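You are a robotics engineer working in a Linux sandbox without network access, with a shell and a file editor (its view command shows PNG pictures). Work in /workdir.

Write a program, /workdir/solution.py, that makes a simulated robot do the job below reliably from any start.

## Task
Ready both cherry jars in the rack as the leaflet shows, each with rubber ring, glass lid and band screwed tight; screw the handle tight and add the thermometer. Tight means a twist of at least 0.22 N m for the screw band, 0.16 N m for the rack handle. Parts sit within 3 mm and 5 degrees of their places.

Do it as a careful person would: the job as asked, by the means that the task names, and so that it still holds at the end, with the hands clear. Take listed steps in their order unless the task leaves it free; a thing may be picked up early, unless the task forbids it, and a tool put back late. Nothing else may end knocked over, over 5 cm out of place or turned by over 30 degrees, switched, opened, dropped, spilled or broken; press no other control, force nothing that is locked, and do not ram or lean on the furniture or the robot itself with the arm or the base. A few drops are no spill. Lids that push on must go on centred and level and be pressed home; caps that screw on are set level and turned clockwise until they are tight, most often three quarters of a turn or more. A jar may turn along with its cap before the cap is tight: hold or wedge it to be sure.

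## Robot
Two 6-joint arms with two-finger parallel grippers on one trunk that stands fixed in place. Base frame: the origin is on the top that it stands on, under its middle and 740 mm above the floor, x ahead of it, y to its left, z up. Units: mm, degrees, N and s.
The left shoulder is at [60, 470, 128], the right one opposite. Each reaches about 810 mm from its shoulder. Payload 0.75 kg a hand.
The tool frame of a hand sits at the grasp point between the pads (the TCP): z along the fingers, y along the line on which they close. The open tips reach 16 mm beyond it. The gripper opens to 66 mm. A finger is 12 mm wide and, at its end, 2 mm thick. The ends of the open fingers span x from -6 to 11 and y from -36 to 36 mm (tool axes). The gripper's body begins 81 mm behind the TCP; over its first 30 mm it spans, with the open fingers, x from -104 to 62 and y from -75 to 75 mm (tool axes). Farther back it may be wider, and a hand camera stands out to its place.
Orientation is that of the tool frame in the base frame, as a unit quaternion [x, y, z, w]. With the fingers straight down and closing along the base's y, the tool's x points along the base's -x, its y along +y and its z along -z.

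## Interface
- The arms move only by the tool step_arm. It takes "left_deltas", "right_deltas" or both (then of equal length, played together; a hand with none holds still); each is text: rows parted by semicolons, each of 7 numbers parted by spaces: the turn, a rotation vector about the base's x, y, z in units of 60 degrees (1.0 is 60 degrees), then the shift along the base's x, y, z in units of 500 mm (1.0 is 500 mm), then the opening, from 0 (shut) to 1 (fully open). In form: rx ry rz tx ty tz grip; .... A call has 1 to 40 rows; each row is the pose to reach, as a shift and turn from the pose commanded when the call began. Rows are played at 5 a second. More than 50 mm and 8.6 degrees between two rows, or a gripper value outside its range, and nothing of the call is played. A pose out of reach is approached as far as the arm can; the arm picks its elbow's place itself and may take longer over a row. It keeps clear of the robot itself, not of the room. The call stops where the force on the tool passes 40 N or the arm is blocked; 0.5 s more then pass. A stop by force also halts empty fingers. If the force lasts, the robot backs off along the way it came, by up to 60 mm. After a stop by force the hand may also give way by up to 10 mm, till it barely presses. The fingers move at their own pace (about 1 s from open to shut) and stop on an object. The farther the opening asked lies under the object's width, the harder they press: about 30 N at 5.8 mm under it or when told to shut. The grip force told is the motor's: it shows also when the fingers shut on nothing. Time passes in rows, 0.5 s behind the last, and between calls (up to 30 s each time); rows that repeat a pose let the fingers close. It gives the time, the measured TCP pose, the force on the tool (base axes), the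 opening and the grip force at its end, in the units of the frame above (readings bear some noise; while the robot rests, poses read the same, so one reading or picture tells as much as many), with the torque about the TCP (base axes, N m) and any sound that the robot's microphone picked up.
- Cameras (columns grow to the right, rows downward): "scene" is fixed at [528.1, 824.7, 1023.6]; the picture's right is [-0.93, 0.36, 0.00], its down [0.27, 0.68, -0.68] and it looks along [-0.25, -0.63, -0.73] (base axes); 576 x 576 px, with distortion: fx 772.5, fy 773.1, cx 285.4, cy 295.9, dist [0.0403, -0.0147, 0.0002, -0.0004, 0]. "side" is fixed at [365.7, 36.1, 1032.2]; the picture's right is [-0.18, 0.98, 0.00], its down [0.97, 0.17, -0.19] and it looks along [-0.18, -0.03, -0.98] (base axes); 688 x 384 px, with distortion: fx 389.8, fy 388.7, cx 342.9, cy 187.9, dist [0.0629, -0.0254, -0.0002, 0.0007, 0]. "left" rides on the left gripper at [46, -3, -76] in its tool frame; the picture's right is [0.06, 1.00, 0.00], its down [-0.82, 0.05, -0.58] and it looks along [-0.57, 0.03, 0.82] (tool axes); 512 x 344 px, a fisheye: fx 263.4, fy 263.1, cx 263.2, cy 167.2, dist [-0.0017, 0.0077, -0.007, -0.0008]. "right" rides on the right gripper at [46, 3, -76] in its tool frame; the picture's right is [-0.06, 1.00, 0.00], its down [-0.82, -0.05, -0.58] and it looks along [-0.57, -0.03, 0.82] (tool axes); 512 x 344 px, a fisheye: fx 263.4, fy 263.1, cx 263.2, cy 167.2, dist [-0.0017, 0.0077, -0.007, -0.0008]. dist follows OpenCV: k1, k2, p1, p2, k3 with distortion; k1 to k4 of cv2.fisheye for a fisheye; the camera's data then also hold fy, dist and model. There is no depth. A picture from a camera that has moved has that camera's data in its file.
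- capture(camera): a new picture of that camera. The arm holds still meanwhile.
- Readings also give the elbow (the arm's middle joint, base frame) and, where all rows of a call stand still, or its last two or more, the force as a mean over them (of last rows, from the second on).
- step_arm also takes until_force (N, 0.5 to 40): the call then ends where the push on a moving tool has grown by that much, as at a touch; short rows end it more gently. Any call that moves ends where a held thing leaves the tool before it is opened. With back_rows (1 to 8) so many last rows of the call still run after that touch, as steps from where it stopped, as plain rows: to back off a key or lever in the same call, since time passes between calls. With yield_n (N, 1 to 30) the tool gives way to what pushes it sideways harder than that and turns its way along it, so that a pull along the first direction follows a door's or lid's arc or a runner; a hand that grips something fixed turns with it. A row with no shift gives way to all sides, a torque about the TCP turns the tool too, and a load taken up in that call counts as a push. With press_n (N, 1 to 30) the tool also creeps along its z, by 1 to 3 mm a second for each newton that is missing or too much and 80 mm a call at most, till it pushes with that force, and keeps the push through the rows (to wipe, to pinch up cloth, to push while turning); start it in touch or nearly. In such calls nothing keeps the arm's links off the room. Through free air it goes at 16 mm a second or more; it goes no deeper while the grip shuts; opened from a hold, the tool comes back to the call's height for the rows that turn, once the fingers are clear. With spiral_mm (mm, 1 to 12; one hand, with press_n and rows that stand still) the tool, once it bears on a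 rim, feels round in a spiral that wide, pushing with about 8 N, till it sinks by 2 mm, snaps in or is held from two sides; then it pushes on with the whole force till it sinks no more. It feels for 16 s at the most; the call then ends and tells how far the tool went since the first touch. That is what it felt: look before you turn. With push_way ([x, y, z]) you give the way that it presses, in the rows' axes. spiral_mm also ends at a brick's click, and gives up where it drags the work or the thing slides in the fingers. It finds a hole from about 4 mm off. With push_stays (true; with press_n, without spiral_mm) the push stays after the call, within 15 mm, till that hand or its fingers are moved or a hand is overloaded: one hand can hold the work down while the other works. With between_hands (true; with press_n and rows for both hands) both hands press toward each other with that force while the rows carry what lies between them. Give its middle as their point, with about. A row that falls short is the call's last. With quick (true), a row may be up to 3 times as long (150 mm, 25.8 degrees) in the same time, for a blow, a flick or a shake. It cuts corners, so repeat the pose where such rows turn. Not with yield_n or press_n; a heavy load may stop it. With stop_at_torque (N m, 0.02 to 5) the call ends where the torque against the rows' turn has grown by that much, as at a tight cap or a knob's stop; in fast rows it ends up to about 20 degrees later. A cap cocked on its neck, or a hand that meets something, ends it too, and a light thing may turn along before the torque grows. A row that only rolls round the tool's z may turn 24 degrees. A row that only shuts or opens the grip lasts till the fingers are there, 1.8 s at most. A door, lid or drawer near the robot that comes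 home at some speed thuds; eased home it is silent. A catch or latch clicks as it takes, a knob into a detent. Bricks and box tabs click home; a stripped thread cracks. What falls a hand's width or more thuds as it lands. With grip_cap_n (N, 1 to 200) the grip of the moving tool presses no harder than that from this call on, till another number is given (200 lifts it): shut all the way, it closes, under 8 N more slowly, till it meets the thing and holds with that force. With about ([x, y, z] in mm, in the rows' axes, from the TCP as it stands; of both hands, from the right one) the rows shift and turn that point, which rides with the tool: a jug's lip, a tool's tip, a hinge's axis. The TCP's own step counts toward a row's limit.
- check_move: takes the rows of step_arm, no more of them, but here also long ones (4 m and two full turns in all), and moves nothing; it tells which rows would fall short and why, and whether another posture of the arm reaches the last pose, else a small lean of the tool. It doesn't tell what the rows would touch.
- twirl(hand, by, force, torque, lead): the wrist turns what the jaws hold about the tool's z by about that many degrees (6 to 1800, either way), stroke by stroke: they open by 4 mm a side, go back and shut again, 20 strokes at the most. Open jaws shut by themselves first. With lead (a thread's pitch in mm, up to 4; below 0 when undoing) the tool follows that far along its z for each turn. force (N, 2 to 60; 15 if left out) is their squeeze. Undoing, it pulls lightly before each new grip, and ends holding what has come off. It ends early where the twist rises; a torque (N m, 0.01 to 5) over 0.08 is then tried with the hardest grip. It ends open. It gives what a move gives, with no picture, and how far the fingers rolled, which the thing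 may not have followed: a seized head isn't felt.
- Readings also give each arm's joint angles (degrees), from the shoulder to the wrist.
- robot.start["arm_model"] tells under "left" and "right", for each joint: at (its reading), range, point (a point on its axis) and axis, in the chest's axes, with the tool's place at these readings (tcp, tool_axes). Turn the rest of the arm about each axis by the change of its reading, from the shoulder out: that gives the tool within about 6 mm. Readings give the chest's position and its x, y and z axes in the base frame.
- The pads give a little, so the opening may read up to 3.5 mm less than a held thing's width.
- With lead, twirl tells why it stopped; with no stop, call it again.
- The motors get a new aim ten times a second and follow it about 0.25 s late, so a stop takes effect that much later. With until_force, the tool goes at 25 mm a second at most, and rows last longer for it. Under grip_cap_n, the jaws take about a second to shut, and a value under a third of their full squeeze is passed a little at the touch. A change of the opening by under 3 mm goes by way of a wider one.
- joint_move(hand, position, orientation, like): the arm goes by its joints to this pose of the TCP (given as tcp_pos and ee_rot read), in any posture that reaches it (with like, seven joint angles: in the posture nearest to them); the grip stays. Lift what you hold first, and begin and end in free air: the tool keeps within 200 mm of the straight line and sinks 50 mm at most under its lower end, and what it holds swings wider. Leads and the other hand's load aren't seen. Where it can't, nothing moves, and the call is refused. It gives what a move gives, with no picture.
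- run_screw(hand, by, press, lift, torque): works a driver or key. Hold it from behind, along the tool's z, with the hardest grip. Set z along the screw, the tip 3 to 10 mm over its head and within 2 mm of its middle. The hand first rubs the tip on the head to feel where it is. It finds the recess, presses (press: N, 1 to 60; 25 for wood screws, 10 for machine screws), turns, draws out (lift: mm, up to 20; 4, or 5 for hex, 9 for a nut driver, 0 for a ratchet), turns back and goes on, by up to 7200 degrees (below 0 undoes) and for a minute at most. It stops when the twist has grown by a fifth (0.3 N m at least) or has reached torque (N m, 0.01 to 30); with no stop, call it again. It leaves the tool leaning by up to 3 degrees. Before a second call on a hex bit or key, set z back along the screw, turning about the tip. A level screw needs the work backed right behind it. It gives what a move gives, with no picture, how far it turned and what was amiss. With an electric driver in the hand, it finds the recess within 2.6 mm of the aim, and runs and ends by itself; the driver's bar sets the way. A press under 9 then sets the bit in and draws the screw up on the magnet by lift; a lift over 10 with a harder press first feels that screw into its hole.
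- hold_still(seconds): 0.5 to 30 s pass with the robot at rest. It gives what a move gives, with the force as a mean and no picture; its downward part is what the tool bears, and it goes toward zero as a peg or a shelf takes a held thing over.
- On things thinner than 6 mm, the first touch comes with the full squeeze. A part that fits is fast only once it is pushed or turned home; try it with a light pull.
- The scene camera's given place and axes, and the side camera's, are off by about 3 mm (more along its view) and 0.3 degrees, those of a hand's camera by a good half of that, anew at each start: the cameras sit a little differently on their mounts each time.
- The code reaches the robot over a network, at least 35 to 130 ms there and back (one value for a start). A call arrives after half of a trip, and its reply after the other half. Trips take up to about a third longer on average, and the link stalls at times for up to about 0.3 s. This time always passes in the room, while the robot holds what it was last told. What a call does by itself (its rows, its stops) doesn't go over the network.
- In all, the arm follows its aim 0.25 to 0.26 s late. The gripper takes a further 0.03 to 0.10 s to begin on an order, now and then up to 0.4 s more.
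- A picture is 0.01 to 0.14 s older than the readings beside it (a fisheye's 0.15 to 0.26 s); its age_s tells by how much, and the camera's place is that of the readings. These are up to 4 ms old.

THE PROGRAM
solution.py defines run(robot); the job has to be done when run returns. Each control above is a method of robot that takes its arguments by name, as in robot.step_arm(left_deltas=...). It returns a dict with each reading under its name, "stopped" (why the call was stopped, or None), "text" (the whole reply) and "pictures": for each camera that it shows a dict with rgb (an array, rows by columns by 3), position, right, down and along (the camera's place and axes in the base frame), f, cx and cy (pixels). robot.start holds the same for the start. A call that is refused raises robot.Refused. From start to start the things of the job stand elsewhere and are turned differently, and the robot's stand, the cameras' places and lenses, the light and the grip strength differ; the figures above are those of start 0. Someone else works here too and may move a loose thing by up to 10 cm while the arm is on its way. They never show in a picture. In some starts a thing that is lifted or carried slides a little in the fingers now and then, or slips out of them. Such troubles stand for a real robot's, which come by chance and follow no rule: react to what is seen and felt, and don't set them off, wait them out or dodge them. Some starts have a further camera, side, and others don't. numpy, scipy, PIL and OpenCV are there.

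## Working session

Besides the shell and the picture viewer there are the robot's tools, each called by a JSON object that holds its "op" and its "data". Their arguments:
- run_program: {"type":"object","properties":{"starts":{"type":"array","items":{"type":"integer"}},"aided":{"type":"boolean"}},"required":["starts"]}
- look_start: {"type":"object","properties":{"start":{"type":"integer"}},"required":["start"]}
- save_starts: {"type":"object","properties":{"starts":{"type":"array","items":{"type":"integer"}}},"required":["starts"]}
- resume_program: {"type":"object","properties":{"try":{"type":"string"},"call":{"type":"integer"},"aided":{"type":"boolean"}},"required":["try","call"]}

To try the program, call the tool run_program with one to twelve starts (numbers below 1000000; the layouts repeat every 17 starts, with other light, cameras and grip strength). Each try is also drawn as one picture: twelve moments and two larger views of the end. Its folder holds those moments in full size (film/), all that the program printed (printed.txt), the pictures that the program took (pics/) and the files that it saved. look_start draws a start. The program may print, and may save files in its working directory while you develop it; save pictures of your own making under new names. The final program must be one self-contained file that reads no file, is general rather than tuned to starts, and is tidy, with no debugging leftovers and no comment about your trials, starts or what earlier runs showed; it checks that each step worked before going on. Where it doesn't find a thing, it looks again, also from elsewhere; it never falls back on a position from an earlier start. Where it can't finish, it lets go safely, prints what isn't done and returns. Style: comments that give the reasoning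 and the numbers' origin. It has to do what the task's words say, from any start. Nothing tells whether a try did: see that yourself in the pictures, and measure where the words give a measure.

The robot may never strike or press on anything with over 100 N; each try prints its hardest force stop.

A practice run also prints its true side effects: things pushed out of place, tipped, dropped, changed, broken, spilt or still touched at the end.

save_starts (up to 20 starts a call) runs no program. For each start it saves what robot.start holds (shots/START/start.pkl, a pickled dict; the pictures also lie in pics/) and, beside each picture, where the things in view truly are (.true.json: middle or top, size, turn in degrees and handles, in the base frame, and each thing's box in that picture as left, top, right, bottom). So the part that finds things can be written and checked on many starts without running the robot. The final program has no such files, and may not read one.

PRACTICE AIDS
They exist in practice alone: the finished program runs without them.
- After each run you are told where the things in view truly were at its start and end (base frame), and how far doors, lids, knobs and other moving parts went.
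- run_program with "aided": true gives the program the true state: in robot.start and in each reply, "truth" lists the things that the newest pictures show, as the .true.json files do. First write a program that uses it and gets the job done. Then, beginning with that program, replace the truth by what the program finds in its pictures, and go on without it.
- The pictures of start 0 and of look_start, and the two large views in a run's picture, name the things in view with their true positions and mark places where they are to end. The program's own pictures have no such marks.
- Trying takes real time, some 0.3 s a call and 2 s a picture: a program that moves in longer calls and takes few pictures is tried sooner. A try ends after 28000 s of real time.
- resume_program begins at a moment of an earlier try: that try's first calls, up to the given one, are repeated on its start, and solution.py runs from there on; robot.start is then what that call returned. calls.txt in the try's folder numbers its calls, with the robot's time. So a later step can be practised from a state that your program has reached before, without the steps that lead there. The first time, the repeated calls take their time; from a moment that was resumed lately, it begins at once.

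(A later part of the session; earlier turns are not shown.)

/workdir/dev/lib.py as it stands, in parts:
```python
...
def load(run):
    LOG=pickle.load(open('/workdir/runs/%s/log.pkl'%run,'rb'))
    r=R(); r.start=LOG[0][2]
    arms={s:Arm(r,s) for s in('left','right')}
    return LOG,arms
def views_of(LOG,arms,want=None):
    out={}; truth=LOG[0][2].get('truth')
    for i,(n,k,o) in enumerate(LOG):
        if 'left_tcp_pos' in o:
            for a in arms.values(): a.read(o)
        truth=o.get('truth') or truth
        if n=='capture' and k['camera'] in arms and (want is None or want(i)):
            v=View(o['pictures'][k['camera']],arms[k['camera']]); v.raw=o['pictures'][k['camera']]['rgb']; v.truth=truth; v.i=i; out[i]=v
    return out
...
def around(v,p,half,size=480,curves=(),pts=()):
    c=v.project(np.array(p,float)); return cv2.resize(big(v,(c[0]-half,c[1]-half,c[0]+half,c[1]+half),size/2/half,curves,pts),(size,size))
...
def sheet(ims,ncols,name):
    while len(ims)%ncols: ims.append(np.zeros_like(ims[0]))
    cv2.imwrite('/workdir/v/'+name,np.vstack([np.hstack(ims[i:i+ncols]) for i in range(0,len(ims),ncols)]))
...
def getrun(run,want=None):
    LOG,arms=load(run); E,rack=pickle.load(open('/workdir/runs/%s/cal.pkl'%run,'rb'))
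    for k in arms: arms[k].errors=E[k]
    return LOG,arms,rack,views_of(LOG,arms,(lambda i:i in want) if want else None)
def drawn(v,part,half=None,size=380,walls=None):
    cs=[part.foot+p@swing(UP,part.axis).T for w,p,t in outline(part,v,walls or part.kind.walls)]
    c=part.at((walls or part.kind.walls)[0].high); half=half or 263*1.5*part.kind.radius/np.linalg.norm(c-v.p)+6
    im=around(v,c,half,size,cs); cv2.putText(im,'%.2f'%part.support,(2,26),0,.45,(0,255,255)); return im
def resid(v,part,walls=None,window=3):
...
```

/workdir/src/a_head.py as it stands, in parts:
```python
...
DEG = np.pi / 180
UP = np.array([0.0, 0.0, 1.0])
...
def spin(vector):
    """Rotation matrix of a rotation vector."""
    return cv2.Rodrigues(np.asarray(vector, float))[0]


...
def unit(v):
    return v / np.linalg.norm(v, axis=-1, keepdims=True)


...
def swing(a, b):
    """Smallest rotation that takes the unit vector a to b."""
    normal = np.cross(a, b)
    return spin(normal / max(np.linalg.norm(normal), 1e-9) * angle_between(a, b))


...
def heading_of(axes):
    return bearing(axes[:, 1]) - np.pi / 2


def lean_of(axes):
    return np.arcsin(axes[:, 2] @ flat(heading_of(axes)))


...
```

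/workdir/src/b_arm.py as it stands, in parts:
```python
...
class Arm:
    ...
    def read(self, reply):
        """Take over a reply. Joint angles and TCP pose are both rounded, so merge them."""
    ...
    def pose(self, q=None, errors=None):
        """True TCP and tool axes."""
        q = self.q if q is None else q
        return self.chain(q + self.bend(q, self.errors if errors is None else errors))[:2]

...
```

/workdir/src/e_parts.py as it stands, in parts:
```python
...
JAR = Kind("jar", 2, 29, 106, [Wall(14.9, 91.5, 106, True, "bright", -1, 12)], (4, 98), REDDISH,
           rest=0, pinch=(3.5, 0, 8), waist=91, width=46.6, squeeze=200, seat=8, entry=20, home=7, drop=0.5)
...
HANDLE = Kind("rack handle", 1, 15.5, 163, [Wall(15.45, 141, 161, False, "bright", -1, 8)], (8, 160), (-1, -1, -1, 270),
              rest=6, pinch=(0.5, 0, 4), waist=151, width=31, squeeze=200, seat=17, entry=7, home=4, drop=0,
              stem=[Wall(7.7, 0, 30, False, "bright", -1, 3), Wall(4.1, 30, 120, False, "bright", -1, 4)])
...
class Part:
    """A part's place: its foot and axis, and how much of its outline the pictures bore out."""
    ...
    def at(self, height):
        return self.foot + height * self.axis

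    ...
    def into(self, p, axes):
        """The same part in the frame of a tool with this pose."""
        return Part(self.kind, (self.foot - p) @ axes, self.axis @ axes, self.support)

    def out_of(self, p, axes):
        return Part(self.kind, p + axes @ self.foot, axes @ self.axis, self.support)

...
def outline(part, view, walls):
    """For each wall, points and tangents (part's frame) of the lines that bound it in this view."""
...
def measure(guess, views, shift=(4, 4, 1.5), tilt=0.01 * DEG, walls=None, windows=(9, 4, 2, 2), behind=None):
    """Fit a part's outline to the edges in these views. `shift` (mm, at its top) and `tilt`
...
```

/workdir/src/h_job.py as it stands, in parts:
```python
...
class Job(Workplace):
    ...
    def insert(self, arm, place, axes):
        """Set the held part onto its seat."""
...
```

```bash
cd /workdir; awk '$1>=100 && $1<=175' runs/023_start18/dev.txt | grep -v TEXT | cut -c1-200; echo; awk '$1>=176 && $1<=720' runs/023_start18/dev.txt | grep "inserted\|=====\|holes\|TROUBLE\|SITS" | cut -c1-150
```

```text
101 left (20, 15, 210, 30) (array([198.6 ,   2.31,   1.03]), 12)
104 left (60, 5, 240, 20) (array([198.71,   2.  ,   1.03]), 14)
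104 rack [198.87   2.22] 59.2 [0.29 0.44 0.33 0.31 0.18 0.14 0.16 0.23 0.25 0.32 0.12 0.16 0.19 0.23 0.26 0.13 0.33 0.12]
104 glass lid [288.26 174.82  -1.17] 2.5 ('off', array([ 0.3, -2.2, -0.9]), [0.0, 13.0], 'tilt', 0)
104 screw band [178.65 174.61  -3.07] 2.5 ('off', array([-0.4, -2.4, -2.9]), [0.0, 29.0], 'tilt', 0)
104 glass lid [330.62 259.82  -1.85] 2.0 ('off', array([ 0.6, -2.2, -1.6]), [0.0, 13.0], 'tilt', 0)
104 screw band [135.71 282.67   0.71] 2.5 ('off', array([-0.3, -2.3,  0.9]), [0.0, 29.0], 'tilt', 0)
104 thermometer [  2.6  185.41   4.32] 2.0 ('off', array([-1.4, -2.6, -1.7]), [6.0, 158.0], 'tilt', 0)
104 jar [  56.69 -175.69   -3.26] 2.5 ('off', array([ 0.7, -1.7, -3.3]), [0.0, 106.0], 'tilt', 0)
104 rubber ring [ 278.8  -204.2     8.78] 2.5 ('off', array([ 4.8, -1.2, -7.7]), [16.0, 20.0], 'tilt', 0)
104 jar [ 178.32 -289.38   -2.8 ] 2.5 ('off', array([ 3.3, -0.4, -2.8]), [0.0, 106.0], 'tilt', 0)
104 rubber ring [ 269.26 -284.07   16.91] 2.5 ('off', array([ 3.3, -1.1,  0.4]), [16.0, 20.0], 'tilt', 0)
104 rack handle [ 19.65 106.01   1.38] 0.96 ('off', array([-0.4, -4. , -5.1]), [6.0, 169.0], 'tilt', 0)
104 ##### jars into the rack t 161.0
104 ##### fit jar first cup t 161.0
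104 ===== jar first cup right 71.91 4.0
112 locate holes (7, array([0.25, 0.09, 0.  ]))
112 pick jar [ 178.32 -289.38   -2.8 ] heading 57
119 close [ 175.93 -288.61   -1.25] [-0.42  0.22  0.39] 1.0 ('off', array([ 0.9,  0.4, -1.3]), [0.0, 106.0], 'tilt', 0)
120    lower [-0.56  0.53  8.47] [0.1 0.7 3.6] [ 1.    1.    1.   -2.35 -1.    0.88]
121    lower [-0.13  0.04  4.51] [ 0.7 -0.1  4.3] [-0.23  0.85  0.96 -0.55 -0.82  0.8 ]
122    lower [-0.55  0.88  3.18] [0.8 0.5 3.8] [-1.53  0.91  1.57 -0.56 -2.   -0.33]
123    lower [-0.91  0.45  2.1 ] [-0.3  1.1  3.9] [-1.74  0.91  1.24 -2.   -1.01 -0.13]
124    lower [-0.26 -0.8   1.53] [0.  2.  3.4] [ 0.07  0.97  1.07 -2.   -1.45  1.88]
125    lower [-0.16 -0.47  0.61] [0.  0.4 2.4] [ 0.14  0.84  0.93 -1.95 -1.23  1.93]
126    lower [ 0.34 -0.39 -0.14] [1.2 1.  3.7] [ 0.22  1.01  0.78 -1.   -0.78  2.  ]
128 gripped 47.6 [ 0.16 -0.5  -0.34] turn [-0.24 -0.34  0.8 ]
135 in hand [22.73 -0.01 97.7 ] [13.27 -0.01 -0.76] top [0.46 0.01 0.92] tilt 6.76 0.81 ('off', array([-0.5, -6. , -0.6]), [37.0, 143.0], 'tilt', 1)
136    lower [ 0.04 -0.43 29.56] [ 6.2 14.9  0.2] [ 1.   -1.    1.    1.64 -1.    0.17]
137    lower [-0.17  0.03 27.23] [ 5.4 15.1  0. ] [ 0.64 -0.93  1.18  2.   -1.52 -0.15]
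138    lower [-0.38  0.26 25.43] [ 5.8 13.6 -0.5] [ 0.43 -0.86  1.49  2.   -2.   -0.2 ]
139    lower [-0.59  0.02 22.26] [ 4.1 10.8 -1.1] [ 0.17 -0.87  1.52  1.95 -2.   -0.29]
140    lower [-0.75  0.61 20.63] [ 2.9  9.9 -1. ] [-0.08 -0.84  1.75  1.48 -2.   -0.75]
141    lower [-0.66  0.87 20.36] [ 4.7 12.4 -0.7] [-0.13 -0.8   1.57  0.66 -1.12 -0.76]
142    lower [-0.95  0.31 19.43] [ 4.5 13.2 -0.3] [-0.14 -0.77  1.17 -0.42 -0.35 -0.76]
143    lower [-0.86  0.18 19.42] [ 4.4 14.  -0.2] [-0.12 -0.67  0.83 -1.32  0.21 -0.75]
144    lower [ 0.61 -0.66 19.24] [ 3.7 11.1 -1.6] [-0.01 -0.62  0.64 -0.17  0.17 -0.8 ]
145    lower [ 0.51 -0.79 19.45] [ 3.   8.5 -2.1] [-0.06 -0.56  0.59  0.68 -0.3  -0.7 ]
146    lower [ 0.65 -0.16 19.34] [ 4.6 12.2 -0.7] [-0.05 -0.4  -0.15  1.35  1.41 -0.7 ]
147    lower [ 0.56 -0.13 19.52] [ 0.4  0.5 -5.1] [-0.1  -0.38 -0.03  2.    1.1  -0.72]
148    lower [ 0.31  0.76 19.9 ] [ 3.6 11.1 -0.2] [-0.14 -0.37  0.91  1.98 -0.52 -0.85]
149    lower [ 0.31  0.48 19.39] [ 5.3 13.1  1.9] [-0.09 -0.29  0.44  2.    0.81 -0.84]
150    lower [ 0.26  0.65 19.41] [ 4.3 12.1  3.9] [-0.05 -0.1   0.43  1.93  0.97 -0.83]
151    lower [ 0.15  0.49 19.28] [ 5.3 11.6  3.6] [-0.19  0.16  0.08  2.    1.66 -0.86]
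152    lower [ 0.14  0.5  19.23] [2.9 9.4 2.9] [-0.18  0.35  0.02  1.95  1.77 -0.86]
153    lower [ 0.47  1.49 19.22] [ 4.1 10.3  7.1] [-0.19  0.53  0.04  1.97  2.   -0.86]
154 inserted jar [ 0.17  0.41 19.24] [-0.3 -1.9 -3.3] ([233.0, 63.0, 82.0], [25.0, 139.0], 7, 79.0)
158 in hand [22.62  0.14 97.75] [-0.11  0.15  0.04] top [-0.1   0.12  0.04] tilt 0.65 0.81 ('off', array([-0.7, -5. , -0.9]), [40.0, 153.0], 'tilt', 6)
158    lower [-0.59  2.63 33.59] [ -4.2 -12.1  -6.2] [-1.    1.   -1.    1.    1.   -1.68]
159    lower [-0.66  0.01 28.51] [-1.7 -3.3 -2.9] [-0.95  0.77  1.28  0.49 -1.19 -1.63]
160    lower [-0.64 -0.56 26.94] [1.7 3.4 1.2] [-0.84  0.73  2.   -0.12 -2.   -1.76]
161    lower [-0.51 -0.84 23.54] [0.7 3.1 0.4] [-0.92  0.69  2.   -0.1  -2.   -1.79]
162    lower [ 0.78 -0.17 19.56] [-0.3  4.2  7.5] [-0.89  0.65  1.68  1.02 -0.82 -1.67]
163 inserted jar [ 0.76 -0.22 19.54] [-1.4  1.1  2.7] ([234.0, 64.0, 82.0], [26.0, 138.0], 6, 79.0)
167 in hand [22.55  0.21 97.83] [-0.08  0.07  0.08] top [-0.07  0.    0.08] tilt 0.08 0.81 ('off', array([-1. , -4.7, -1.6]), [40.0, 152.0], 'tilt', 6)
167    lower [ 0.04  0.41 32.86] [-0.4 -0.5 -7.3] [-1.63 -1.   -1.    2.5   1.   -1.13]
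168    lower [ 0.04  0.5  31.19] [ 2.7 11.5 -1.6] [-0.9  -0.93  1.1   0.77 -0.19 -0.78]
169    lower [-0.06 -0.29 28.64] [ 3.8 13.2  0.5] [-0.58 -0.92  1.64  0.15 -1.94 -0.65]
170    lower [ 0.55 -1.1  24.42] [ 4.7 13.9 -0.9] [-0.03 -0.88  1.2   0.12 -1.7  -0.1 ]
171    lower [ 0.42 -1.55 21.56] [ 3.5 11.9 -1.9] [-0.05 -0.87  1.23  1.09 -2.   -0.1 ]
172    lower [ 0.87  0.07 22.19] [ 3.4 10.6 -1.7] [-0.11 -0.8   1.18  2.   -1.38 -0.11]
173    lower [ 0.06  0.3  22.09] [ 1.   5.5 -3.5] [-0.24 -0.81  1.3   1.96 -1.44 -0.12]
174    lower [-0.05  0.39 21.74] [ 4.1 12.6 -0.2] [-0.1  -0.76  1.97  1.43 -2.   -0.05]
175    lower [-0.16  0.95 19.87] [ 5.4 12.   2.5] [-0.26 -0.74  2.    1.21 -1.65 -0.08]

186 inserted jar [-0.33  0.26 19.7 ] [-1.7 -3.8 -3.9] ([234.0, 63.0, 82.0], [26.0, 139.0], 7, 79.0)
192 inserted jar [ 0.26 -1.93 19.61] [0.3 0.8 0.2] ([233.0, 63.0, 82.0], [26.0, 138.0], 5, 79.0)
202 inserted jar [ 0.79  0.8  20.21] [-1.6 -4.1  0.2] ([235.0, 66.0, 83.0], [27.0, 138.0], 5, 79.0)
223 inserted jar [ 0.4   0.88 19.48] [ 1.5  3.5 -1.2] ([234.0, 62.0, 82.0], [26.0, 138.0], 6, 79.0)
236 inserted jar [ 0.21  1.38 20.51] [2.2 7.  4.5] ([235.0, 66.0, 83.0], [27.0, 138.0], 5, 79.0)
260 inserted jar [ 1.72  1.85 18.76] [ 3.7 10.   6.8] ([233.0, 62.0, 82.0], [25.0, 138.0], 7, 79.0)
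271 inserted jar [ 1.    1.81 20.28] [1.6 4.5 5.8] ([233.0, 66.0, 83.0], [27.0, 138.0], 5, 79.0)
295 inserted jar [-0.76  0.2  19.51] [-0.7  3.2 -0.1] ([234.0, 61.0, 82.0], [26.0, 138.0], 7, 79.0)
306 inserted jar [-0.4   2.62 20.39] [-2.5 -6.1 -1.5] ([235.0, 65.0, 83.0], [27.0, 138.0], 5, 79.0)
329 inserted jar [-0.14  0.78 19.6 ] [1.2 4.9 2.6] ([231.0, 62.0, 82.0], [26.0, 139.0], 7, 79.0)
344 inserted jar [-0.14 -0.09 20.14] [0.  2.2 2.8] ([233.0, 65.0, 82.0], [27.0, 138.0], 5, 79.0)
368 inserted jar [ 0.23  1.12 19.55] [0.7 4.2 1.5] ([234.0, 61.0, 82.0], [26.0, 138.0], 7, 79.0)
369 TROUBLE the jar does not go into its place r rack [197, 2, 22] y59.0 t0 | erries [56, -174, 53] y113.0 t0 | ss lid [288, 177, 6] y97.0 t0 | erries
380 ===== jar first cup right 71.89 4.0
384 locate holes (7, array([-0.04, -0.06,  0.  ]))
420 inserted jar [-1.05  2.28 18.76] [-1.1 -0.3 -1.3] ([232.0, 64.0, 82.0], [25.0, 139.0], 7, 94.0)
437 inserted jar [ 0.79  0.59 19.55] [-1.3 -2.1  2.7] ([234.0, 64.0, 82.0], [26.0, 138.0], 4, 94.0)
458 inserted jar [-0.08  0.07 19.31] [-0.9  3.3  0.1] ([235.0, 62.0, 82.0], [26.0, 139.0], 7, 94.0)
469 inserted jar [ 0.34  1.9  18.98] [3.  9.6 6.4] ([233.0, 65.0, 82.0], [26.0, 138.0], 5, 94.0)
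490 inserted jar [ 0.84  1.1  19.01] [ 0.2  1.3 -2.2] ([234.0, 65.0, 82.0], [25.0, 139.0], 6, 95.0)
501 inserted jar [ 0.94  2.14 19.53] [-3.2 -6.7 -1. ] ([234.0, 64.0, 82.0], [26.0, 139.0], 5, 95.0)
524 inserted jar [ 0.16  1.52 19.25] [1.  6.7 4.9] ([234.0, 64.0, 82.0], [25.0, 139.0], 7, 95.0)
534 inserted jar [ 1.22  1.72 19.46] [ 0.8 -0.3  0.1] ([233.0, 64.0, 82.0], [26.0, 138.0], 5, 95.0)
545 inserted jar [ 0.72 -1.03 19.47] [-1.7 -3.4 -2.7] ([232.0, 64.0, 82.0], [26.0, 138.0], 5, 94.0)
568 inserted jar [ 0.02  2.05 19.33] [2.4 8.3 4.7] ([234.0, 62.0, 82.0], [25.0, 139.0], 7, 95.0)
579 inserted jar [ 0.06  2.3  19.83] [0.3 2.1 2.6] ([235.0, 65.0, 83.0], [26.0, 139.0], 5, 94.0)
602 inserted jar [-0.45  0.12 19.  ] [1.9 3.9 0.4] ([230.0, 62.0, 82.0], [25.0, 139.0], 6, 95.0)
614 inserted jar [ 0.5   1.16 19.5 ] [-0.6 -3.3 -0.6] ([233.0, 66.0, 82.0], [26.0, 138.0], 5, 95.0)
635 inserted jar [ 0.46 -0.08 18.7 ] [-0.6  0.4 -1.3] ([233.0, 60.0, 82.0], [25.0, 139.0], 6, 95.0)
636 TROUBLE the jar does not go into its place r rack [197, 3, 22] y59.0 t0 | erries [233, 61, 94] y94.0 t6 | ss lid [288, 177, 6] y97.0 t0 | ometer [
647 ===== jar first cup right 71.89 4.0
651 locate holes (7, array([0.18, 0.33, 0.  ]))
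691 inserted jar [-0.39  1.54  2.7 ] [1.3 5.7 0.6] ([232.0, 60.0, 61.0], [8.0, 115.0], 1, 81.0)
697 SITS jar [0.22 0.69 0.09] tilt 0.0 1.0 True ('off', array([ 1.3, -0. ,  0.1]), [8.0, 114.0], 'tilt', 0)
697 ===== jar second cup right 75.76 0.0
701 locate holes (7, array([-0.73, -0.23,  0.  ]))
```

```bash
cd /workdir; cat > dev/v1.py <<'E'
import sys; sys.path.insert(0,'/workdir/dev')
from lib import *
LOG,arms,rack,V=getrun('023_start18',[135,158,657,664,668,670,672,674,676])
print(V.keys())
v=V[135]; ims=[]
ax=UP@v.tool
nom=Part(JAR,np.array([22.73-13.27,0,97.7+.76]),unit(np.array([22.73-13.27-3.5,0,98.46-8])*-1))
for piv in (0,3.5,-3.5,7,-7):
    axis=spin([0,piv*DEG,0])@nom.axis
    g=Part(JAR,nom.at(91)-91*axis,axis).out_of(v.tcp,v.tool)
    m=measure(g,[v],shift=(2,2,2),tilt=.5*DEG); print(piv,m.tilt/DEG,m.support,m.top-g.top); ims.append(drawn(v,m,size=420)); print(resid(v,m))
ims.append(around(v,m.top,75,420))
sheet(ims,3,'a.png')
LOG,arms,rack,V=getrun('023_start25',[810,821,828])
v=V[810]
ims=[cv2.resize(V[k].raw[...,::-1],None,fx=1.5,fy=1.5) for k in (810,821)]
sheet(ims,2,'b.png')
E
OMP_NUM_THREADS=1 python3 dev/v1.py
```

```text
dict_keys([135, 158])
0 1.2772133139270812 0.6571428571428571 [-0.05  0.19  0.83]
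r14.9: 6:-0.4/39 28:0.2/35 103:-0.0/25 126:-1.4/12 148:1.4/14 171:-0.7/14 193:0.8/17 216:1.6/16 238:-2.4/15 313:0.4/33 336:-0.1/35 358:-0.3/40
3.5 2.6899249478722 0.6764705882352942 [-0.63 -1.7   2.03]
r14.9: 0:0.1/40 22:0.2/34 45:0.1/34 120:-0.2/18 142:0.3/11 165:0.0/0 187:0.0/0 210:0.9/10 232:0.4/14 255:0.1/29 330:0.2/31 352:0.0/35
-3.5 3.0823664518458647 0.6666666666666666 [ 0.84  2.24 -1.48]
r14.9: 7:-0.7/38 29:-0.0/36 97:0.7/32 119:-1.2/14 142:2.5/13 164:-0.3/14 187:0.0/0 209:0.5/17 232:-2.4/12 254:-0.6/22 322:0.6/33 344:-0.4/34
7 6.553113319574647 0.8125 [-0.6  -1.79 -0.66]
r14.9: 1:0.0/40 23:0.1/35 46:0.2/32 331:-0.0/32 353:0.0/36
-7 6.039304313991011 0.4722222222222222 [ 1.79  4.51 -4.54]
r14.9: 7:-1.9/39 29:-0.9/35 97:1.8/30 119:-0.9/14 142:1.7/13 164:-0.9/14 187:-2.2/12 209:0.0/15 232:-2.0/12 254:0.2/21 322:-0.0/31 344:-1.4/36
```

View /workdir/v/a.png

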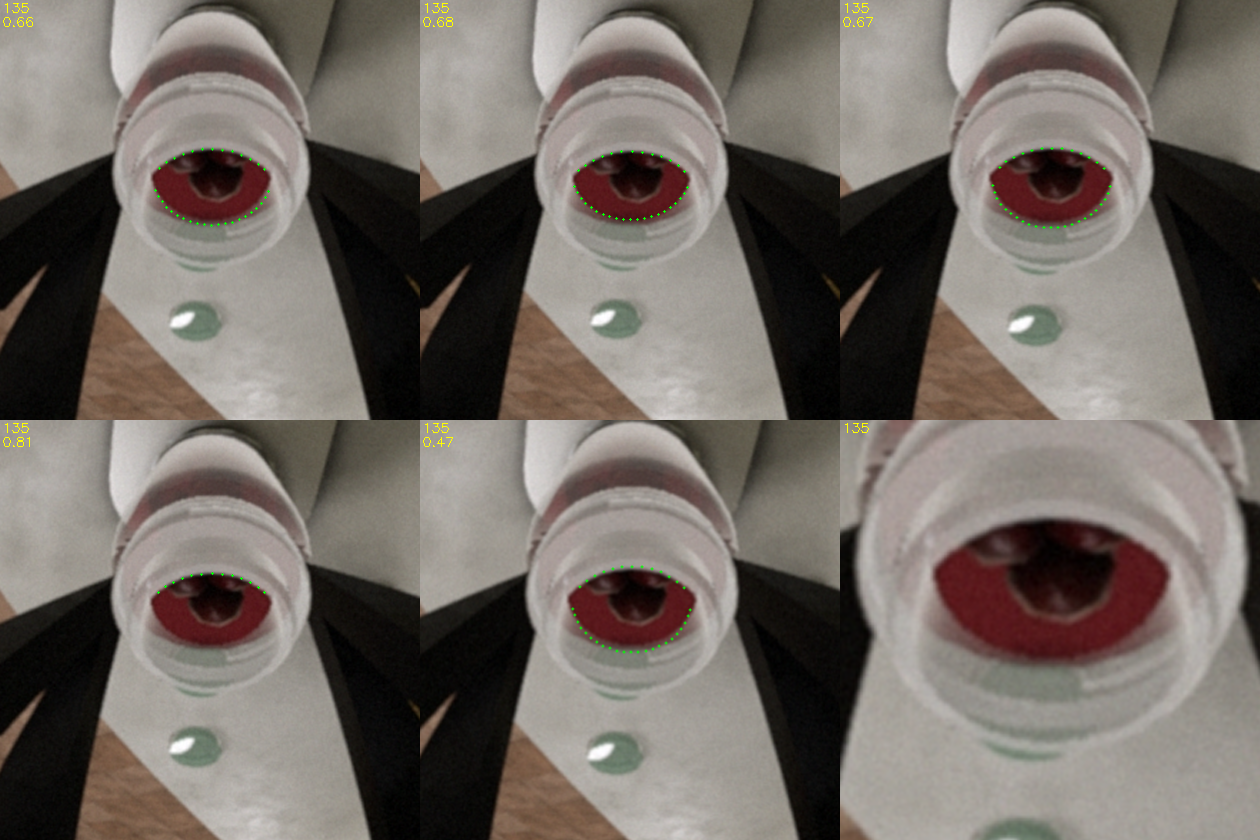

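View /workdir/v/b.png

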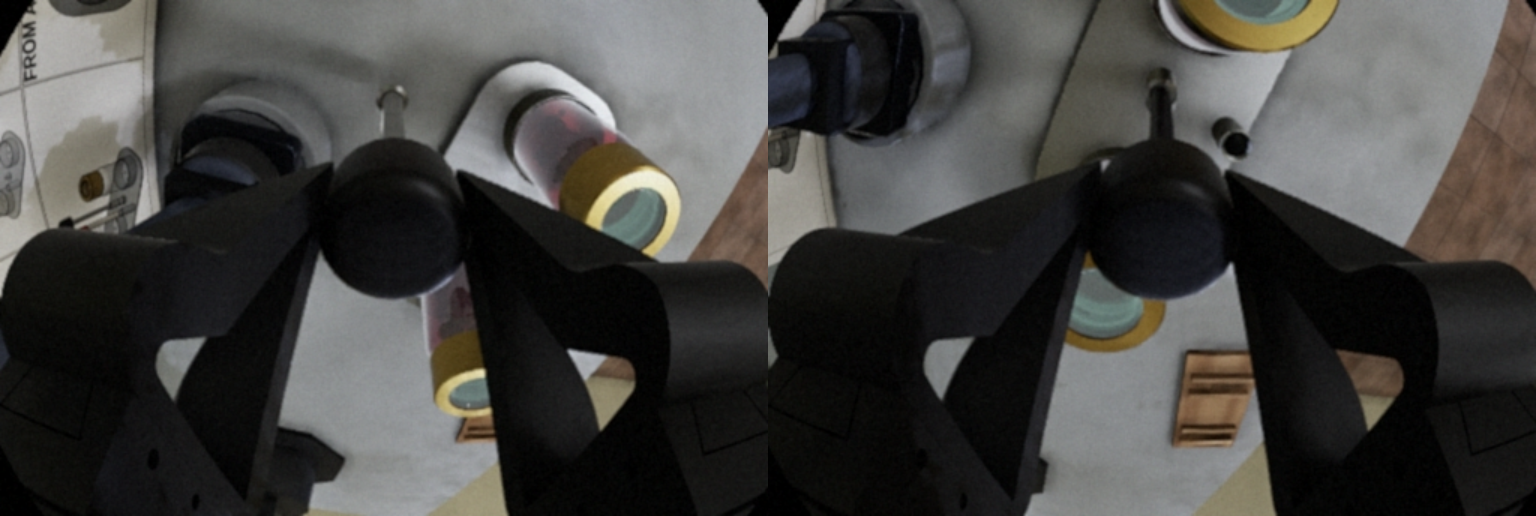

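```bash
cd /workdir; cat > dev/s1.py <<'E'
import glob,re,numpy as np
num=lambda s:[float(x) for x in re.findall(r'-?\d+\.?\d*(?:e-?\d+)?',s)]
rows=[]
for f in sorted(glob.glob('/workdir/runs/02[0-9]*/dev.txt')+glob.glob('/workdir/runs/01[5-9]*/dev.txt')):
    kind=None
    for l in open(f):
        m=re.match(r'\d+ pick (.*?) \[',l)
        if m: kind=m[1]; first=True
        m=re.match(r'(\d+) in hand (\[.*?\]) (\[.*?\]) top (\[.*?\]) tilt ([\d.]+) ([\d.]+) \(\'off\', array\((\[.*?\])\), \[.*?\], \'tilt\', (\d+)',l)
        if m and kind and first:
            rows.append((f.split('/')[3],int(m[1]),kind,num(m[3]),num(m[4]),float(m[5]),float(m[6]),num(m[7]),int(m[8]))); first=False
for k in ('jar','rubber ring','glass lid','screw band','rack handle','thermometer'):
    R=[r for r in rows if r[2]==k]; print('==',k,len(R),'support pctl',np.percentile([r[6] for r in R],[0,10,50]).round(2),'top sd',np.std([r[4] for r in R],0).round(2))
    for r in R:
        if r[8]>=3 or r[5]>2.5 or np.abs(r[4]).max()>2.6 or r[6]<.6 or (np.abs(r[3]).max()>3): print('  ',*r)
E
python3 dev/s1.py | cut -c1-170
```

```text
== jar 69 support pctl [0.7  0.75 0.94] top sd [0.31 0.26 0.81]
   015_start11 133 jar [3.24, 0.52, 0.52] [0.1, -0.16, 1.41] 2.68 0.7 [-3.1, 0.6, 0.8] 1
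   020_start13 107 jar [1.6, 0.01, 2.66] [-0.07, -0.1, 2.67] 0.8 0.94 [0.3, -1.5, 0.5] 0
   023_start18 135 jar [13.27, -0.01, -0.76] [0.46, 0.01, 0.92] 6.76 0.81 [-0.5, -6.0, -0.6] 1
   023_start18 404 jar [13.09, 0.16, -0.62] [0.3, 0.15, 1.1] 7.52 0.81 [-1.1, -5.8, -0.9] 1
== rubber ring 59 support pctl [0.87 0.92 0.99] top sd [0.6  0.2  1.04]
   015_start13 216 rubber ring [0.13, -0.24, -0.94] [0.15, -0.1, -0.94] 2.83 0.94 [-0.8, -0.3, 1.1] 2
   020_start10 243 rubber ring [0.52, 0.44, -0.39] [0.48, 0.35, -0.39] 2.39 0.97 [-0.7, 1.3, -0.7] 3
   020_start13 224 rubber ring [2.65, -0.15, 1.28] [2.64, -0.14, 1.28] 0.55 0.88 [-0.3, -0.2, 0.7] 1
   020_start13 261 rubber ring [0.15, -0.25, -1.03] [0.12, -0.08, -1.03] 3.4 1.0 [-1.9, 1.0, -0.2] 3
   020_start13 386 rubber ring [0.19, -0.22, -0.73] [0.17, -0.1, -0.73] 2.62 1.0 [-1.4, 0.0, 0.0] 3
   020_start2 275 rubber ring [-0.11, -0.31, -0.32] [-0.14, -0.2, -0.31] 2.14 1.0 [4.7, 0.7, -0.0] 3
   021_start1 222 rubber ring [-0.1, 0.02, 7.49] [-0.07, 0.02, 7.49] 0.41 1.0 [-1.3, 0.3, -0.4] 1
   023_start29 289 rubber ring [3.38, 0.25, 0.55] [3.35, 0.28, 0.55] 0.72 1.0 [7.5, 0.5, 0.4] 1
== glass lid 52 support pctl [0.53 0.61 0.74] top sd [0.71 0.25 1.21]
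   015_start2 378 glass lid [0.01, 0.31, 0.34] [1.64, 0.27, 0.45] 7.71 0.74 [4.6, 1.1, 0.6] 1
   020_start10 367 glass lid [0.93, 0.24, -1.47] [0.39, 0.28, -1.45] 3.44 0.78 [0.2, 0.6, 2.0] 2
   020_start13 480 glass lid [0.61, -0.18, 2.05] [-0.0, -0.16, 2.07] 3.12 0.78 [0.1, -1.0, 0.6] 3
   020_start15 355 glass lid [1.04, 0.03, -1.34] [0.5, -0.04, -1.33] 2.83 0.79 [0.4, 2.4, 1.1] 1
   020_start2 386 glass lid [-1.75, 0.18, 1.94] [1.27, 0.16, 2.29] 13.56 0.87 [4.6, 0.7, -1.6] 0
   020_start2 423 glass lid [0.79, -0.0, -0.96] [1.75, -0.07, -0.92] 4.25 0.73 [3.1, 1.6, 1.1] 0
   020_start7 364 glass lid [1.63, 0.29, 4.38] [0.99, 0.29, 4.39] 2.87 0.75 [3.1, 0.5, 1.4] 1
   021_start20 345 glass lid [1.26, 0.09, -1.5] [1.44, 0.06, -1.5] 1.46 0.57 [2.1, -1.3, 0.7] 1
   023_start23 384 glass lid [1.81, -0.23, -2.13] [2.03, -0.24, -2.13] 1.14 0.53 [-4.6, 0.5, 1.8] 0
   023_start45 312 glass lid [1.57, 0.65, -2.08] [1.77, 0.7, -2.08] 0.56 0.58 [-1.5, 3.9, 3.2] 1
   023_start45 355 glass lid [1.03, -0.06, -1.22] [1.25, -0.14, -1.22] 1.19 0.56 [-2.6, 3.5, 1.4] 1
== screw band 50 support pctl [0.63 0.74 0.84] top sd [0.24 0.24 0.86]
   020_start13 520 screw band [0.75, 0.21, 3.98] [0.06, -0.1, 3.99] 1.79 0.85 [-0.5, -1.4, -0.1] 3
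   020_start9 434 screw band [0.42, 0.31, 3.75] [0.05, 0.31, 3.75] 0.45 0.77 [-1.4, -0.3, -0.5] 1
== rack handle 26 support pctl [0.46 0.66 0.79] top sd [0.47 0.38 0.43]
   015_start4 862 rack handle [0.86, 3.15, -0.41] [-0.04, -0.8, -0.34] 1.94 0.83 [-4.3, -0.1, -0.8] 2
   015_start7 823 rack handle [0.29, 3.47, -0.79] [0.24, -0.7, -0.73] 1.33 0.62 [3.4, -0.1, -1.1] 1
   019_start15 123 rack handle [3.42, -0.07, -0.06] [-0.32, 0.54, -0.0] 1.1 0.76 [1.4, 3.2, -0.2] 0
   019_start2 122 rack handle [4.67, 0.67, -0.25] [-0.65, 0.23, -0.17] 1.6 0.87 [3.4, 2.3, -1.0] 0
   021_start20 793 rack handle [0.07, 0.11, -1.18] [0.29, 0.13, -1.18] 0.39 0.46 [2.2, -2.0, -1.8] 0
   023_start22 777 rack handle [-0.28, 4.52, -0.35] [-1.1, -0.61, -0.27] 2.0 0.71 [-2.0, 0.3, -1.0] 2
   023_start25 810 rack handle [-9.55, 0.14, -1.31] [1.49, 0.43, -0.92] 4.2 0.64 [3.6, -1.4, 0.5] 1
== thermometer 21 support pctl [0.42 0.53 0.82] top sd [0.88 0.3  1.72]
   015_start2 1181 thermometer [1.65, -2.39, 2.65] [-1.21, 0.67, 2.75] 2.39 0.42 [6.1, 1.0, -2.0] 1
   015_start4 1146 thermometer [1.57, 2.19, -1.14] [0.08, -0.4, -0.95] 0.87 0.53 [-5.0, -0.2, 0.4] 1
   015_start7 1194 thermometer [17.47, 2.28, -8.42] [-1.37, -0.17, 0.27] 8.5 0.53 [8.6, 7.0, 0.1] 1
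   019_start15 641 thermometer [4.72, -0.18, 0.04] [-0.84, 0.58, 0.14] 1.53 0.66 [0.9, 3.7, -0.4] 1
   020_start2 1178 thermometer [-0.83, 0.96, -2.4] [1.23, -0.14, -2.96] 1.68 0.77 [5.2, 0.7, 2.0] 1
   021_start20 1060 thermometer [1.5, -0.08, -3.42] [0.85, 0.25, -3.41] 0.58 0.66 [2.2, -3.7, 0.2] 1
   021_start21 1022 thermometer [1.18, 0.68, -3.83] [1.24, -0.02, -3.83] 0.18 0.74 [-3.5, -0.2, -1.2] 1
   021_start33 1058 thermometer [0.4, -0.26, -4.96] [1.84, 0.3, -4.95] 0.71 0.91 [5.4, -1.2, -0.6] 0
   023_start18 1564 thermometer [2.02, 1.07, -3.56] [0.91, -0.27, -3.56] 0.5 0.5 [1.7, -1.0, -1.0] 1
   023_start29 1037 thermometer [-0.75, 0.27, -2.97] [0.9, -0.44, -2.97] 0.27 0.88 [7.1, -0.2, 0.1] 0
   023_start30 953 thermometer [0.63, -0.54, -2.88] [1.46, -0.17, -2.88] 0.87 0.9 [0.1, -2.7, -0.2] 1
```

```bash
cd /workdir; cat > dev/v2.py <<'E'
import sys; sys.path.insert(0,'/workdir/dev')
from lib import *
LOG,arms,rack,V=getrun('023_start41',[759,769,775,778,784])
a=arms['left']
for i in range(759,785):
    n,k,o=LOG[i]
    if n=='step_arm':
        a.read(o); p,ax=a.pose(); T={t['name']:t for t in o.get('truth') or []}
        print(i,len(list(k.values())[0].split(';')),p,'hd %.1f lean %.1f'%(heading_of(ax)/DEG,lean_of(ax)/DEG),a.force,a.opening,o['stopped'],[(T[n]['centre'],T[n]['tilt'],T[n]['yaw']) for n in('boiler rack','rack handle') if n in T])
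sheet([V[k].raw[...,::-1] for k in V],3,'a.png')
LOG,arms,rack,V=getrun('023_start25',[810])
v=V[810]; ims=[]
nom=Part(HANDLE,np.array([-8.51+9.55,0,153.55]),unit(np.array([-.5,0,-150])))
for piv in (0,2.25,-2.25,4.5,-4.5):
    axis=spin([0,piv*DEG,0])@nom.axis
    g=Part(HANDLE,nom.at(151)-151*axis,axis).out_of(v.tcp,v.tool)
    W=HANDLE.walls+HANDLE.stem
    m=measure(g,[v],shift=(2,2,2),tilt=1.5*DEG,walls=W,windows=(5,4,2,2)); print(piv,m.tilt/DEG,m.support,m.into(v.tcp,v.tool).foot)
    cs=[m.foot+p@swing(UP,m.axis).T for w,p,t in outline(m,v,W)]
    ims.append(around(v,nom.out_of(v.tcp,v.tool).at(50),26,400,cs))
    if piv==0: print(resid(v,m,W))
ims.append(around(v,nom.out_of(v.tcp,v.tool).at(50),26,400))
sheet(ims,3,'b.png')
E
OMP_NUM_THREADS=1 python3 dev/v2.py
```

```text
760 6 [155.43 -66.74 187.56] hd -79.6 lean 6.3 [-2.9 14.7 -6.7] 30.4 None [([152.0, -67.0, 22.0], 0, 84.0), ([153.0, -67.0, 110.0], 0, 125.0)]
761 3 [154.62 -65.52 182.2 ] hd -79.6 lean 5.2 [-2.6 10.5 -3.8] 30.4 None [([152.0, -67.0, 22.0], 0, 84.0), ([151.0, -65.0, 105.0], 1, 125.0)]
762 3 [155.12 -67.16 182.09] hd -79.5 lean 5.6 [ 0.5 -3.7  2.5] 30.4 None [([152.0, -67.0, 22.0], 0, 84.0), ([152.0, -67.0, 105.0], 1, 125.0)]
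763 3 [155.72 -67.8  179.92] hd -79.5 lean 5.7 [ 1.6 -4.9  3.2] 30.4 None [([152.0, -67.0, 22.0], 0, 84.0), ([152.0, -67.0, 102.0], 1, 125.0)]
764 3 [155.14 -67.11 176.29] hd -79.6 lean 5.4 [ 0.3 -4.1  4.2] 30.4 None [([152.0, -67.0, 22.0], 0, 84.0), ([152.0, -67.0, 99.0], 0, 126.0)]
765 3 [155.13 -67.05 176.29] hd -79.6 lean 5.4 [ 1.4 -8.2  8.8] 30.4 None [([152.0, -67.0, 22.0], 0, 84.0), ([152.0, -67.0, 99.0], 0, 125.0)]
766 3 [155.13 -67.06 176.25] hd -79.6 lean 5.4 [ 0.6 -2.3  3.4] 30.4 None [([152.0, -67.0, 22.0], 0, 84.0), ([152.0, -67.0, 99.0], 0, 125.0)]
767 2 [161.05 -71.13 175.36] hd -81.4 lean 6.6 [-2.8  8.3 11. ] 30.6 None [([158.0, -71.0, 22.0], 0, 86.0), ([158.0, -71.0, 99.0], 0, 124.0)]
768 3 [161.05 -71.13 175.36] hd -81.3 lean 6.6 [-2.1  8.9 11.3] 30.6 None [([158.0, -71.0, 22.0], 0, 86.0), ([158.0, -71.0, 99.0], 0, 124.0)]
770 6 [161.12 -72.26 175.39] hd -81.3 lean 7.3 [ 1.2 -9.3  2.8] 30.6 None [([158.0, -72.0, 22.0], 0, 86.0), ([158.0, -72.0, 99.0], 0, 124.0)]
771 2 [161.29 -72.34 175.61] hd -81.4 lean 5.4 [ -3.1  14.8 -13.9] 30.6 None [([158.0, -72.0, 22.0], 0, 86.0), ([158.0, -72.0, 99.0], 0, 124.0)]
772 7 [ 69.86 -69.37 177.78] hd -78.7 lean 4.7 [  4.  -31.    0.9] 30.6 None [([74.0, -70.0, 22.0], 0, 84.0), ([70.0, -69.0, 102.0], 3, 127.0)]
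773 2 [ 43.36 -62.54 212.41] hd -80.9 lean 8.8 [ -0.8 -15.4   4.4] 30.6 None [([74.0, -70.0, 22.0], 0, 84.0), ([41.0, -68.0, 137.0], 5, 125.0)]
774 3 [ 42.88 -62.07 212.14] hd -80.9 lean 8.7 [ -0.1 -12.7   2.2] 30.6 None [([74.0, -70.0, 22.0], 0, 84.0), ([40.0, -68.0, 136.0], 5, 125.0)]
776 6 [159.1  -66.27 188.39] hd -79.8 lean 3.4 [-3.1 15.4 -7.2] 30.4 None [([74.0, -70.0, 22.0], 0, 84.0), ([154.0, -61.0, 112.0], 5, 126.0)]
777 3 [159.3  -66.59 188.57] hd -79.8 lean 3.4 [-3.4 15.2 -5.6] 30.4 None [([74.0, -70.0, 22.0], 0, 84.0), ([154.0, -61.0, 112.0], 5, 126.0)]
779 5 [159.37 -66.63 188.69] hd -79.8 lean 3.4 [-2.2 13.2 -5.4] 30.4 None [([74.0, -70.0, 22.0], 0, 84.0), ([154.0, -62.0, 112.0], 4, 126.0)]
780 8 [160.27 -65.92 231.45] hd -79.8 lean 9.2 [-0.2  1.9 -6.5] 30.4 None [([74.0, -70.0, 22.0], 0, 84.0), ([157.0, -68.0, 155.0], 2, 126.0)]
781 5 [ 99.87  -3.1  218.87] hd -90.4 lean 8.3 [  1.5 -12.    1.9] 30.6 None [([74.0, -70.0, 22.0], 0, 84.0), ([98.0, -17.0, 144.0], 13, 117.0)]
782 13 [133.96 241.48 181.47] hd -90.5 lean 5.7 [ 1.4 -5.3  1.2] 30.3 None [([74.0, -70.0, 22.0], 0, 84.0), ([132.0, 194.0, 125.0], 50, 130.0)]
783 3 [134.3  242.26 181.61] hd -90.4 lean 5.7 [ 0.9 -5.1  0.4] 30.3 None [([74.0, -70.0, 22.0], 0, 84.0), ([133.0, 194.0, 125.0], 50, 130.0)]
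0 0.5393240662727592 0.5476190476190477 [  0.83  -0.4  153.15]
r15.4: 6:-0.1/16 28:-0.4/25 51:0.2/18 118:-0.5/42 141:0.5/41 163:0.8/36 186:0.4/33 208:-0.0/33 231:-1.1/31 321:-0.6/7 343:-0.1/31
   r7.7: 6:-0.1/2 28:-1.2/3 51:0.0/0 73:0.4/2 81:0.2/4 81:0.1/5 81:0.0/0 81:-2.3/15 281:0.7/1 281:0.5/1 281:1.5/1 281:0.0/0 291:0.4/1 313:0.0/0 336:-1.4/3 358:-0.2/3
   r4.1: 6:0.2/6 28:0.7/11 51:1.2/12 73:2.5/16 86:0.0/0 86:0.0/0 86:-1.3/14 86:-0.6/1 276:-0.1/7 276:0.0/0 276:-0.2/11 276:0.0/0 291:0.4/16 313:-0.1/35 336:-0.1/30 358:0.1/8
2.25 0.5234034281361037 0.5555555555555556 [  0.95  -0.5  153.17]
-2.25 4.199310095809853 0.6370967741935484 [ -8.5    0.14 152.25]
4.5 4.647976014701448 0.31746031746031744 [ 13.17  -2.95 152.87]
-4.5 4.206516172089838 0.6370967741935484 [ -8.52   0.14 152.24]
```

View /workdir/v/a.png

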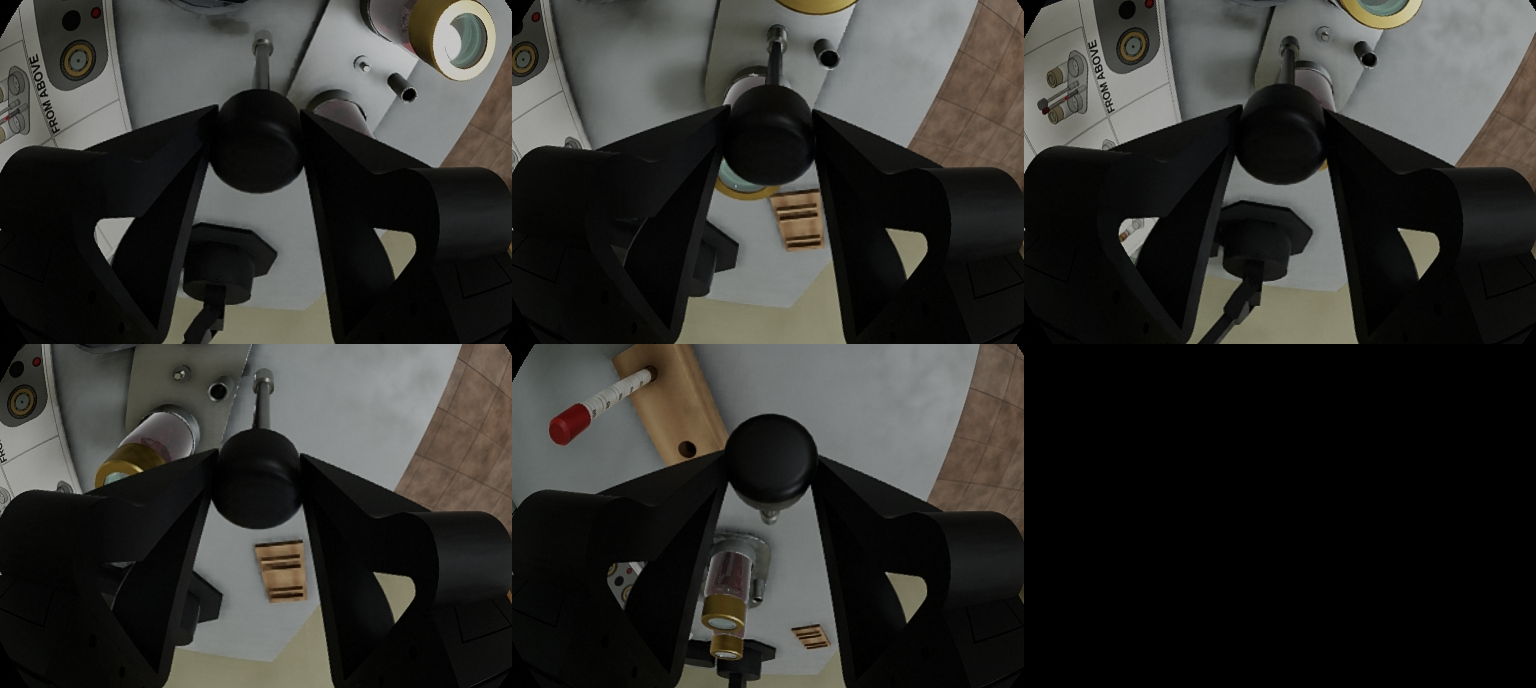

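View /workdir/v/b.png

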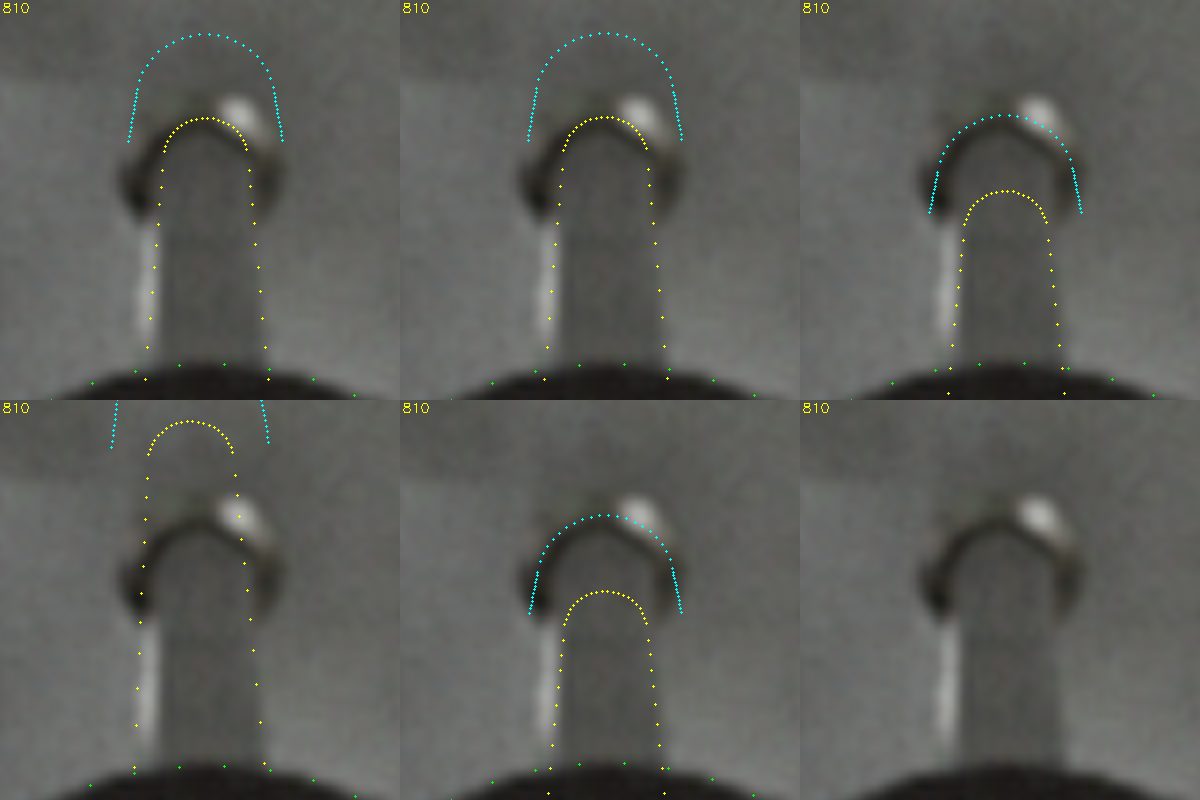

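```bash
cd /workdir; cat > dev/s2.py <<'E'
import sys,re; sys.path.insert(0,'/workdir/dev')
from lib import *
for f in sorted(glob.glob('/workdir/runs/0[12][0-9]*/dev.txt')):
    L=open(f).read().split('\n'); hits=[(int(l.split()[0]),l) for l in L if 'TROUBLE' in l and ('left the tool' in l or 'slipped' in l)]
    if not hits: continue
    LOG,arms=load(f.split('/')[3])
    for i,l in hits:
        pk=[x for x in L if re.match(r'\d+ (pick|gripped)',x) and int(x.split()[0])<=i][-2:]
        g=int(pk[1].split()[0]); side='left' if 'left arm' in l else 'right'
        print(f.split('/')[3],i,pk[0].split('[')[0],'gripped at',g,l[l.find('stopped in'):][:18],[(j,len(list(LOG[j][1].values())[0].split(';')),np.round(np.array(LOG[j][2][side+'_tcp_pos'])-LOG[g][2][side+'_tcp_pos']).tolist(),round(LOG[j][2]['t']-LOG[g][2]['t'],1)) for j in range(g+1,i+1) if LOG[j][0]=='step_arm'])
E
python3 dev/s2.py | cut -c1-330; awk '$1>=270 && $1<=292' runs/023_start29/dev.txt | grep -v TEXT | cut -c1-170
```

```text
015_start9 312 293 pick glass lid  gripped at 310 stopped in row 10  [(311, 5, [-1.0, 1.0, 24.0], 1.6), (312, 10, [-6.0, 0.0, 131.0], 4.9)]
020_start13 146 130 pick jar  gripped at 143 stopped in row 7 ( [(144, 5, [1.0, 0.0, 24.0], 1.6), (145, 3, [1.0, 0.0, 44.0], 2.9), (146, 20, [-2.0, 46.0, 40.0], 4.9)]
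020_start7 331 314 pick glass lid  gripped at 329 stopped in row 8 ( [(330, 5, [0.0, -0.0, 26.0], 1.6), (331, 9, [2.0, -2.0, 105.0], 3.9)]
023_start23 181 165 pick jar  gripped at 178 stopped in row 3 ( [(179, 5, [-0.0, -0.0, 23.0], 1.6), (180, 3, [-1.0, -0.0, 45.0], 2.9), (181, 11, [-0.0, 8.0, 42.0], 4.1)]
023_start29 126 109 pick jar  gripped at 123 stopped in row 11  [(124, 5, [-1.0, 1.0, 22.0], 1.6), (125, 3, [-1.0, 1.0, 42.0], 4.1), (126, 11, [76.0, -59.0, 40.0], 6.7)]
023_start41 728 711 pick rack handle  gripped at 726 stopped in row 1 ( [(727, 8, [0.0, -0.0, 47.0], 2.2), (728, 2, [1.0, -0.0, 49.0], 3.6)]
277 close [ 15.62 336.77  16.63] [ 0.08  0.19 -0.12] 0.92 ('off', array([9.6, 0.8, 0.1]), [16.0, 20.0], 'tilt', 0)
278    lower [-0.22 -0.6   8.54] [ 0.6 -0.8  4.6] [ 1.  1.  1. -1. -1.  1.]
279    lower [-0.32 -0.11  4.96] [-0.4 -0.4  4.7] [ 0.4   1.15  0.81 -1.1  -0.21  0.53]
280    lower [-0.34  0.08  2.68] [ 0.7 -0.3  4.4] [-0.    1.46  0.86 -1.43 -0.93  0.45]
281    lower [-0.25  0.46  0.16] [ 0.9 -1.2  4.2] [ 0.05  1.42  0.82 -2.   -1.15  0.55]
283 gripped 45.6 [ 0.14  1.12 -1.26] turn [ 0.14 -0.32 -0.38]
289 in hand [ 6.26  0.25 13.13] [3.38 0.25 0.55] top [3.35 0.28 0.55] tilt 0.72 1.0 ('off', array([7.5, 0.5, 0.4]), [125.0, 129.0], 'tilt', 1)
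289 locate jar [0.05 0.06 0.79] 1.0 ('off', array([7.6, 0.4, 0.8]), [8.0, 114.0], 'tilt', 0)
289    lower [-0.2   2.1  17.86] [ 0.4 -2.4  3.2] [ 1.    1.    1.   -1.   -1.   -0.93]
290    lower [ 0.05  0.78 13.01] [ 0.7 -2.   2.5] [ 0.82  0.72  1.59 -0.29 -2.   -0.95]
291    lower [ 0.08 -0.04  9.63] [ 0.7 -2.9  3.3] [ 0.82  0.83  1.21 -0.32 -0.51  0.27]
292    lower [-0.67 -0.19  6.25] [ 1.2 -2.4  2.9] [-0.03  0.9   0.73  0.15  0.98 -0.34]
```

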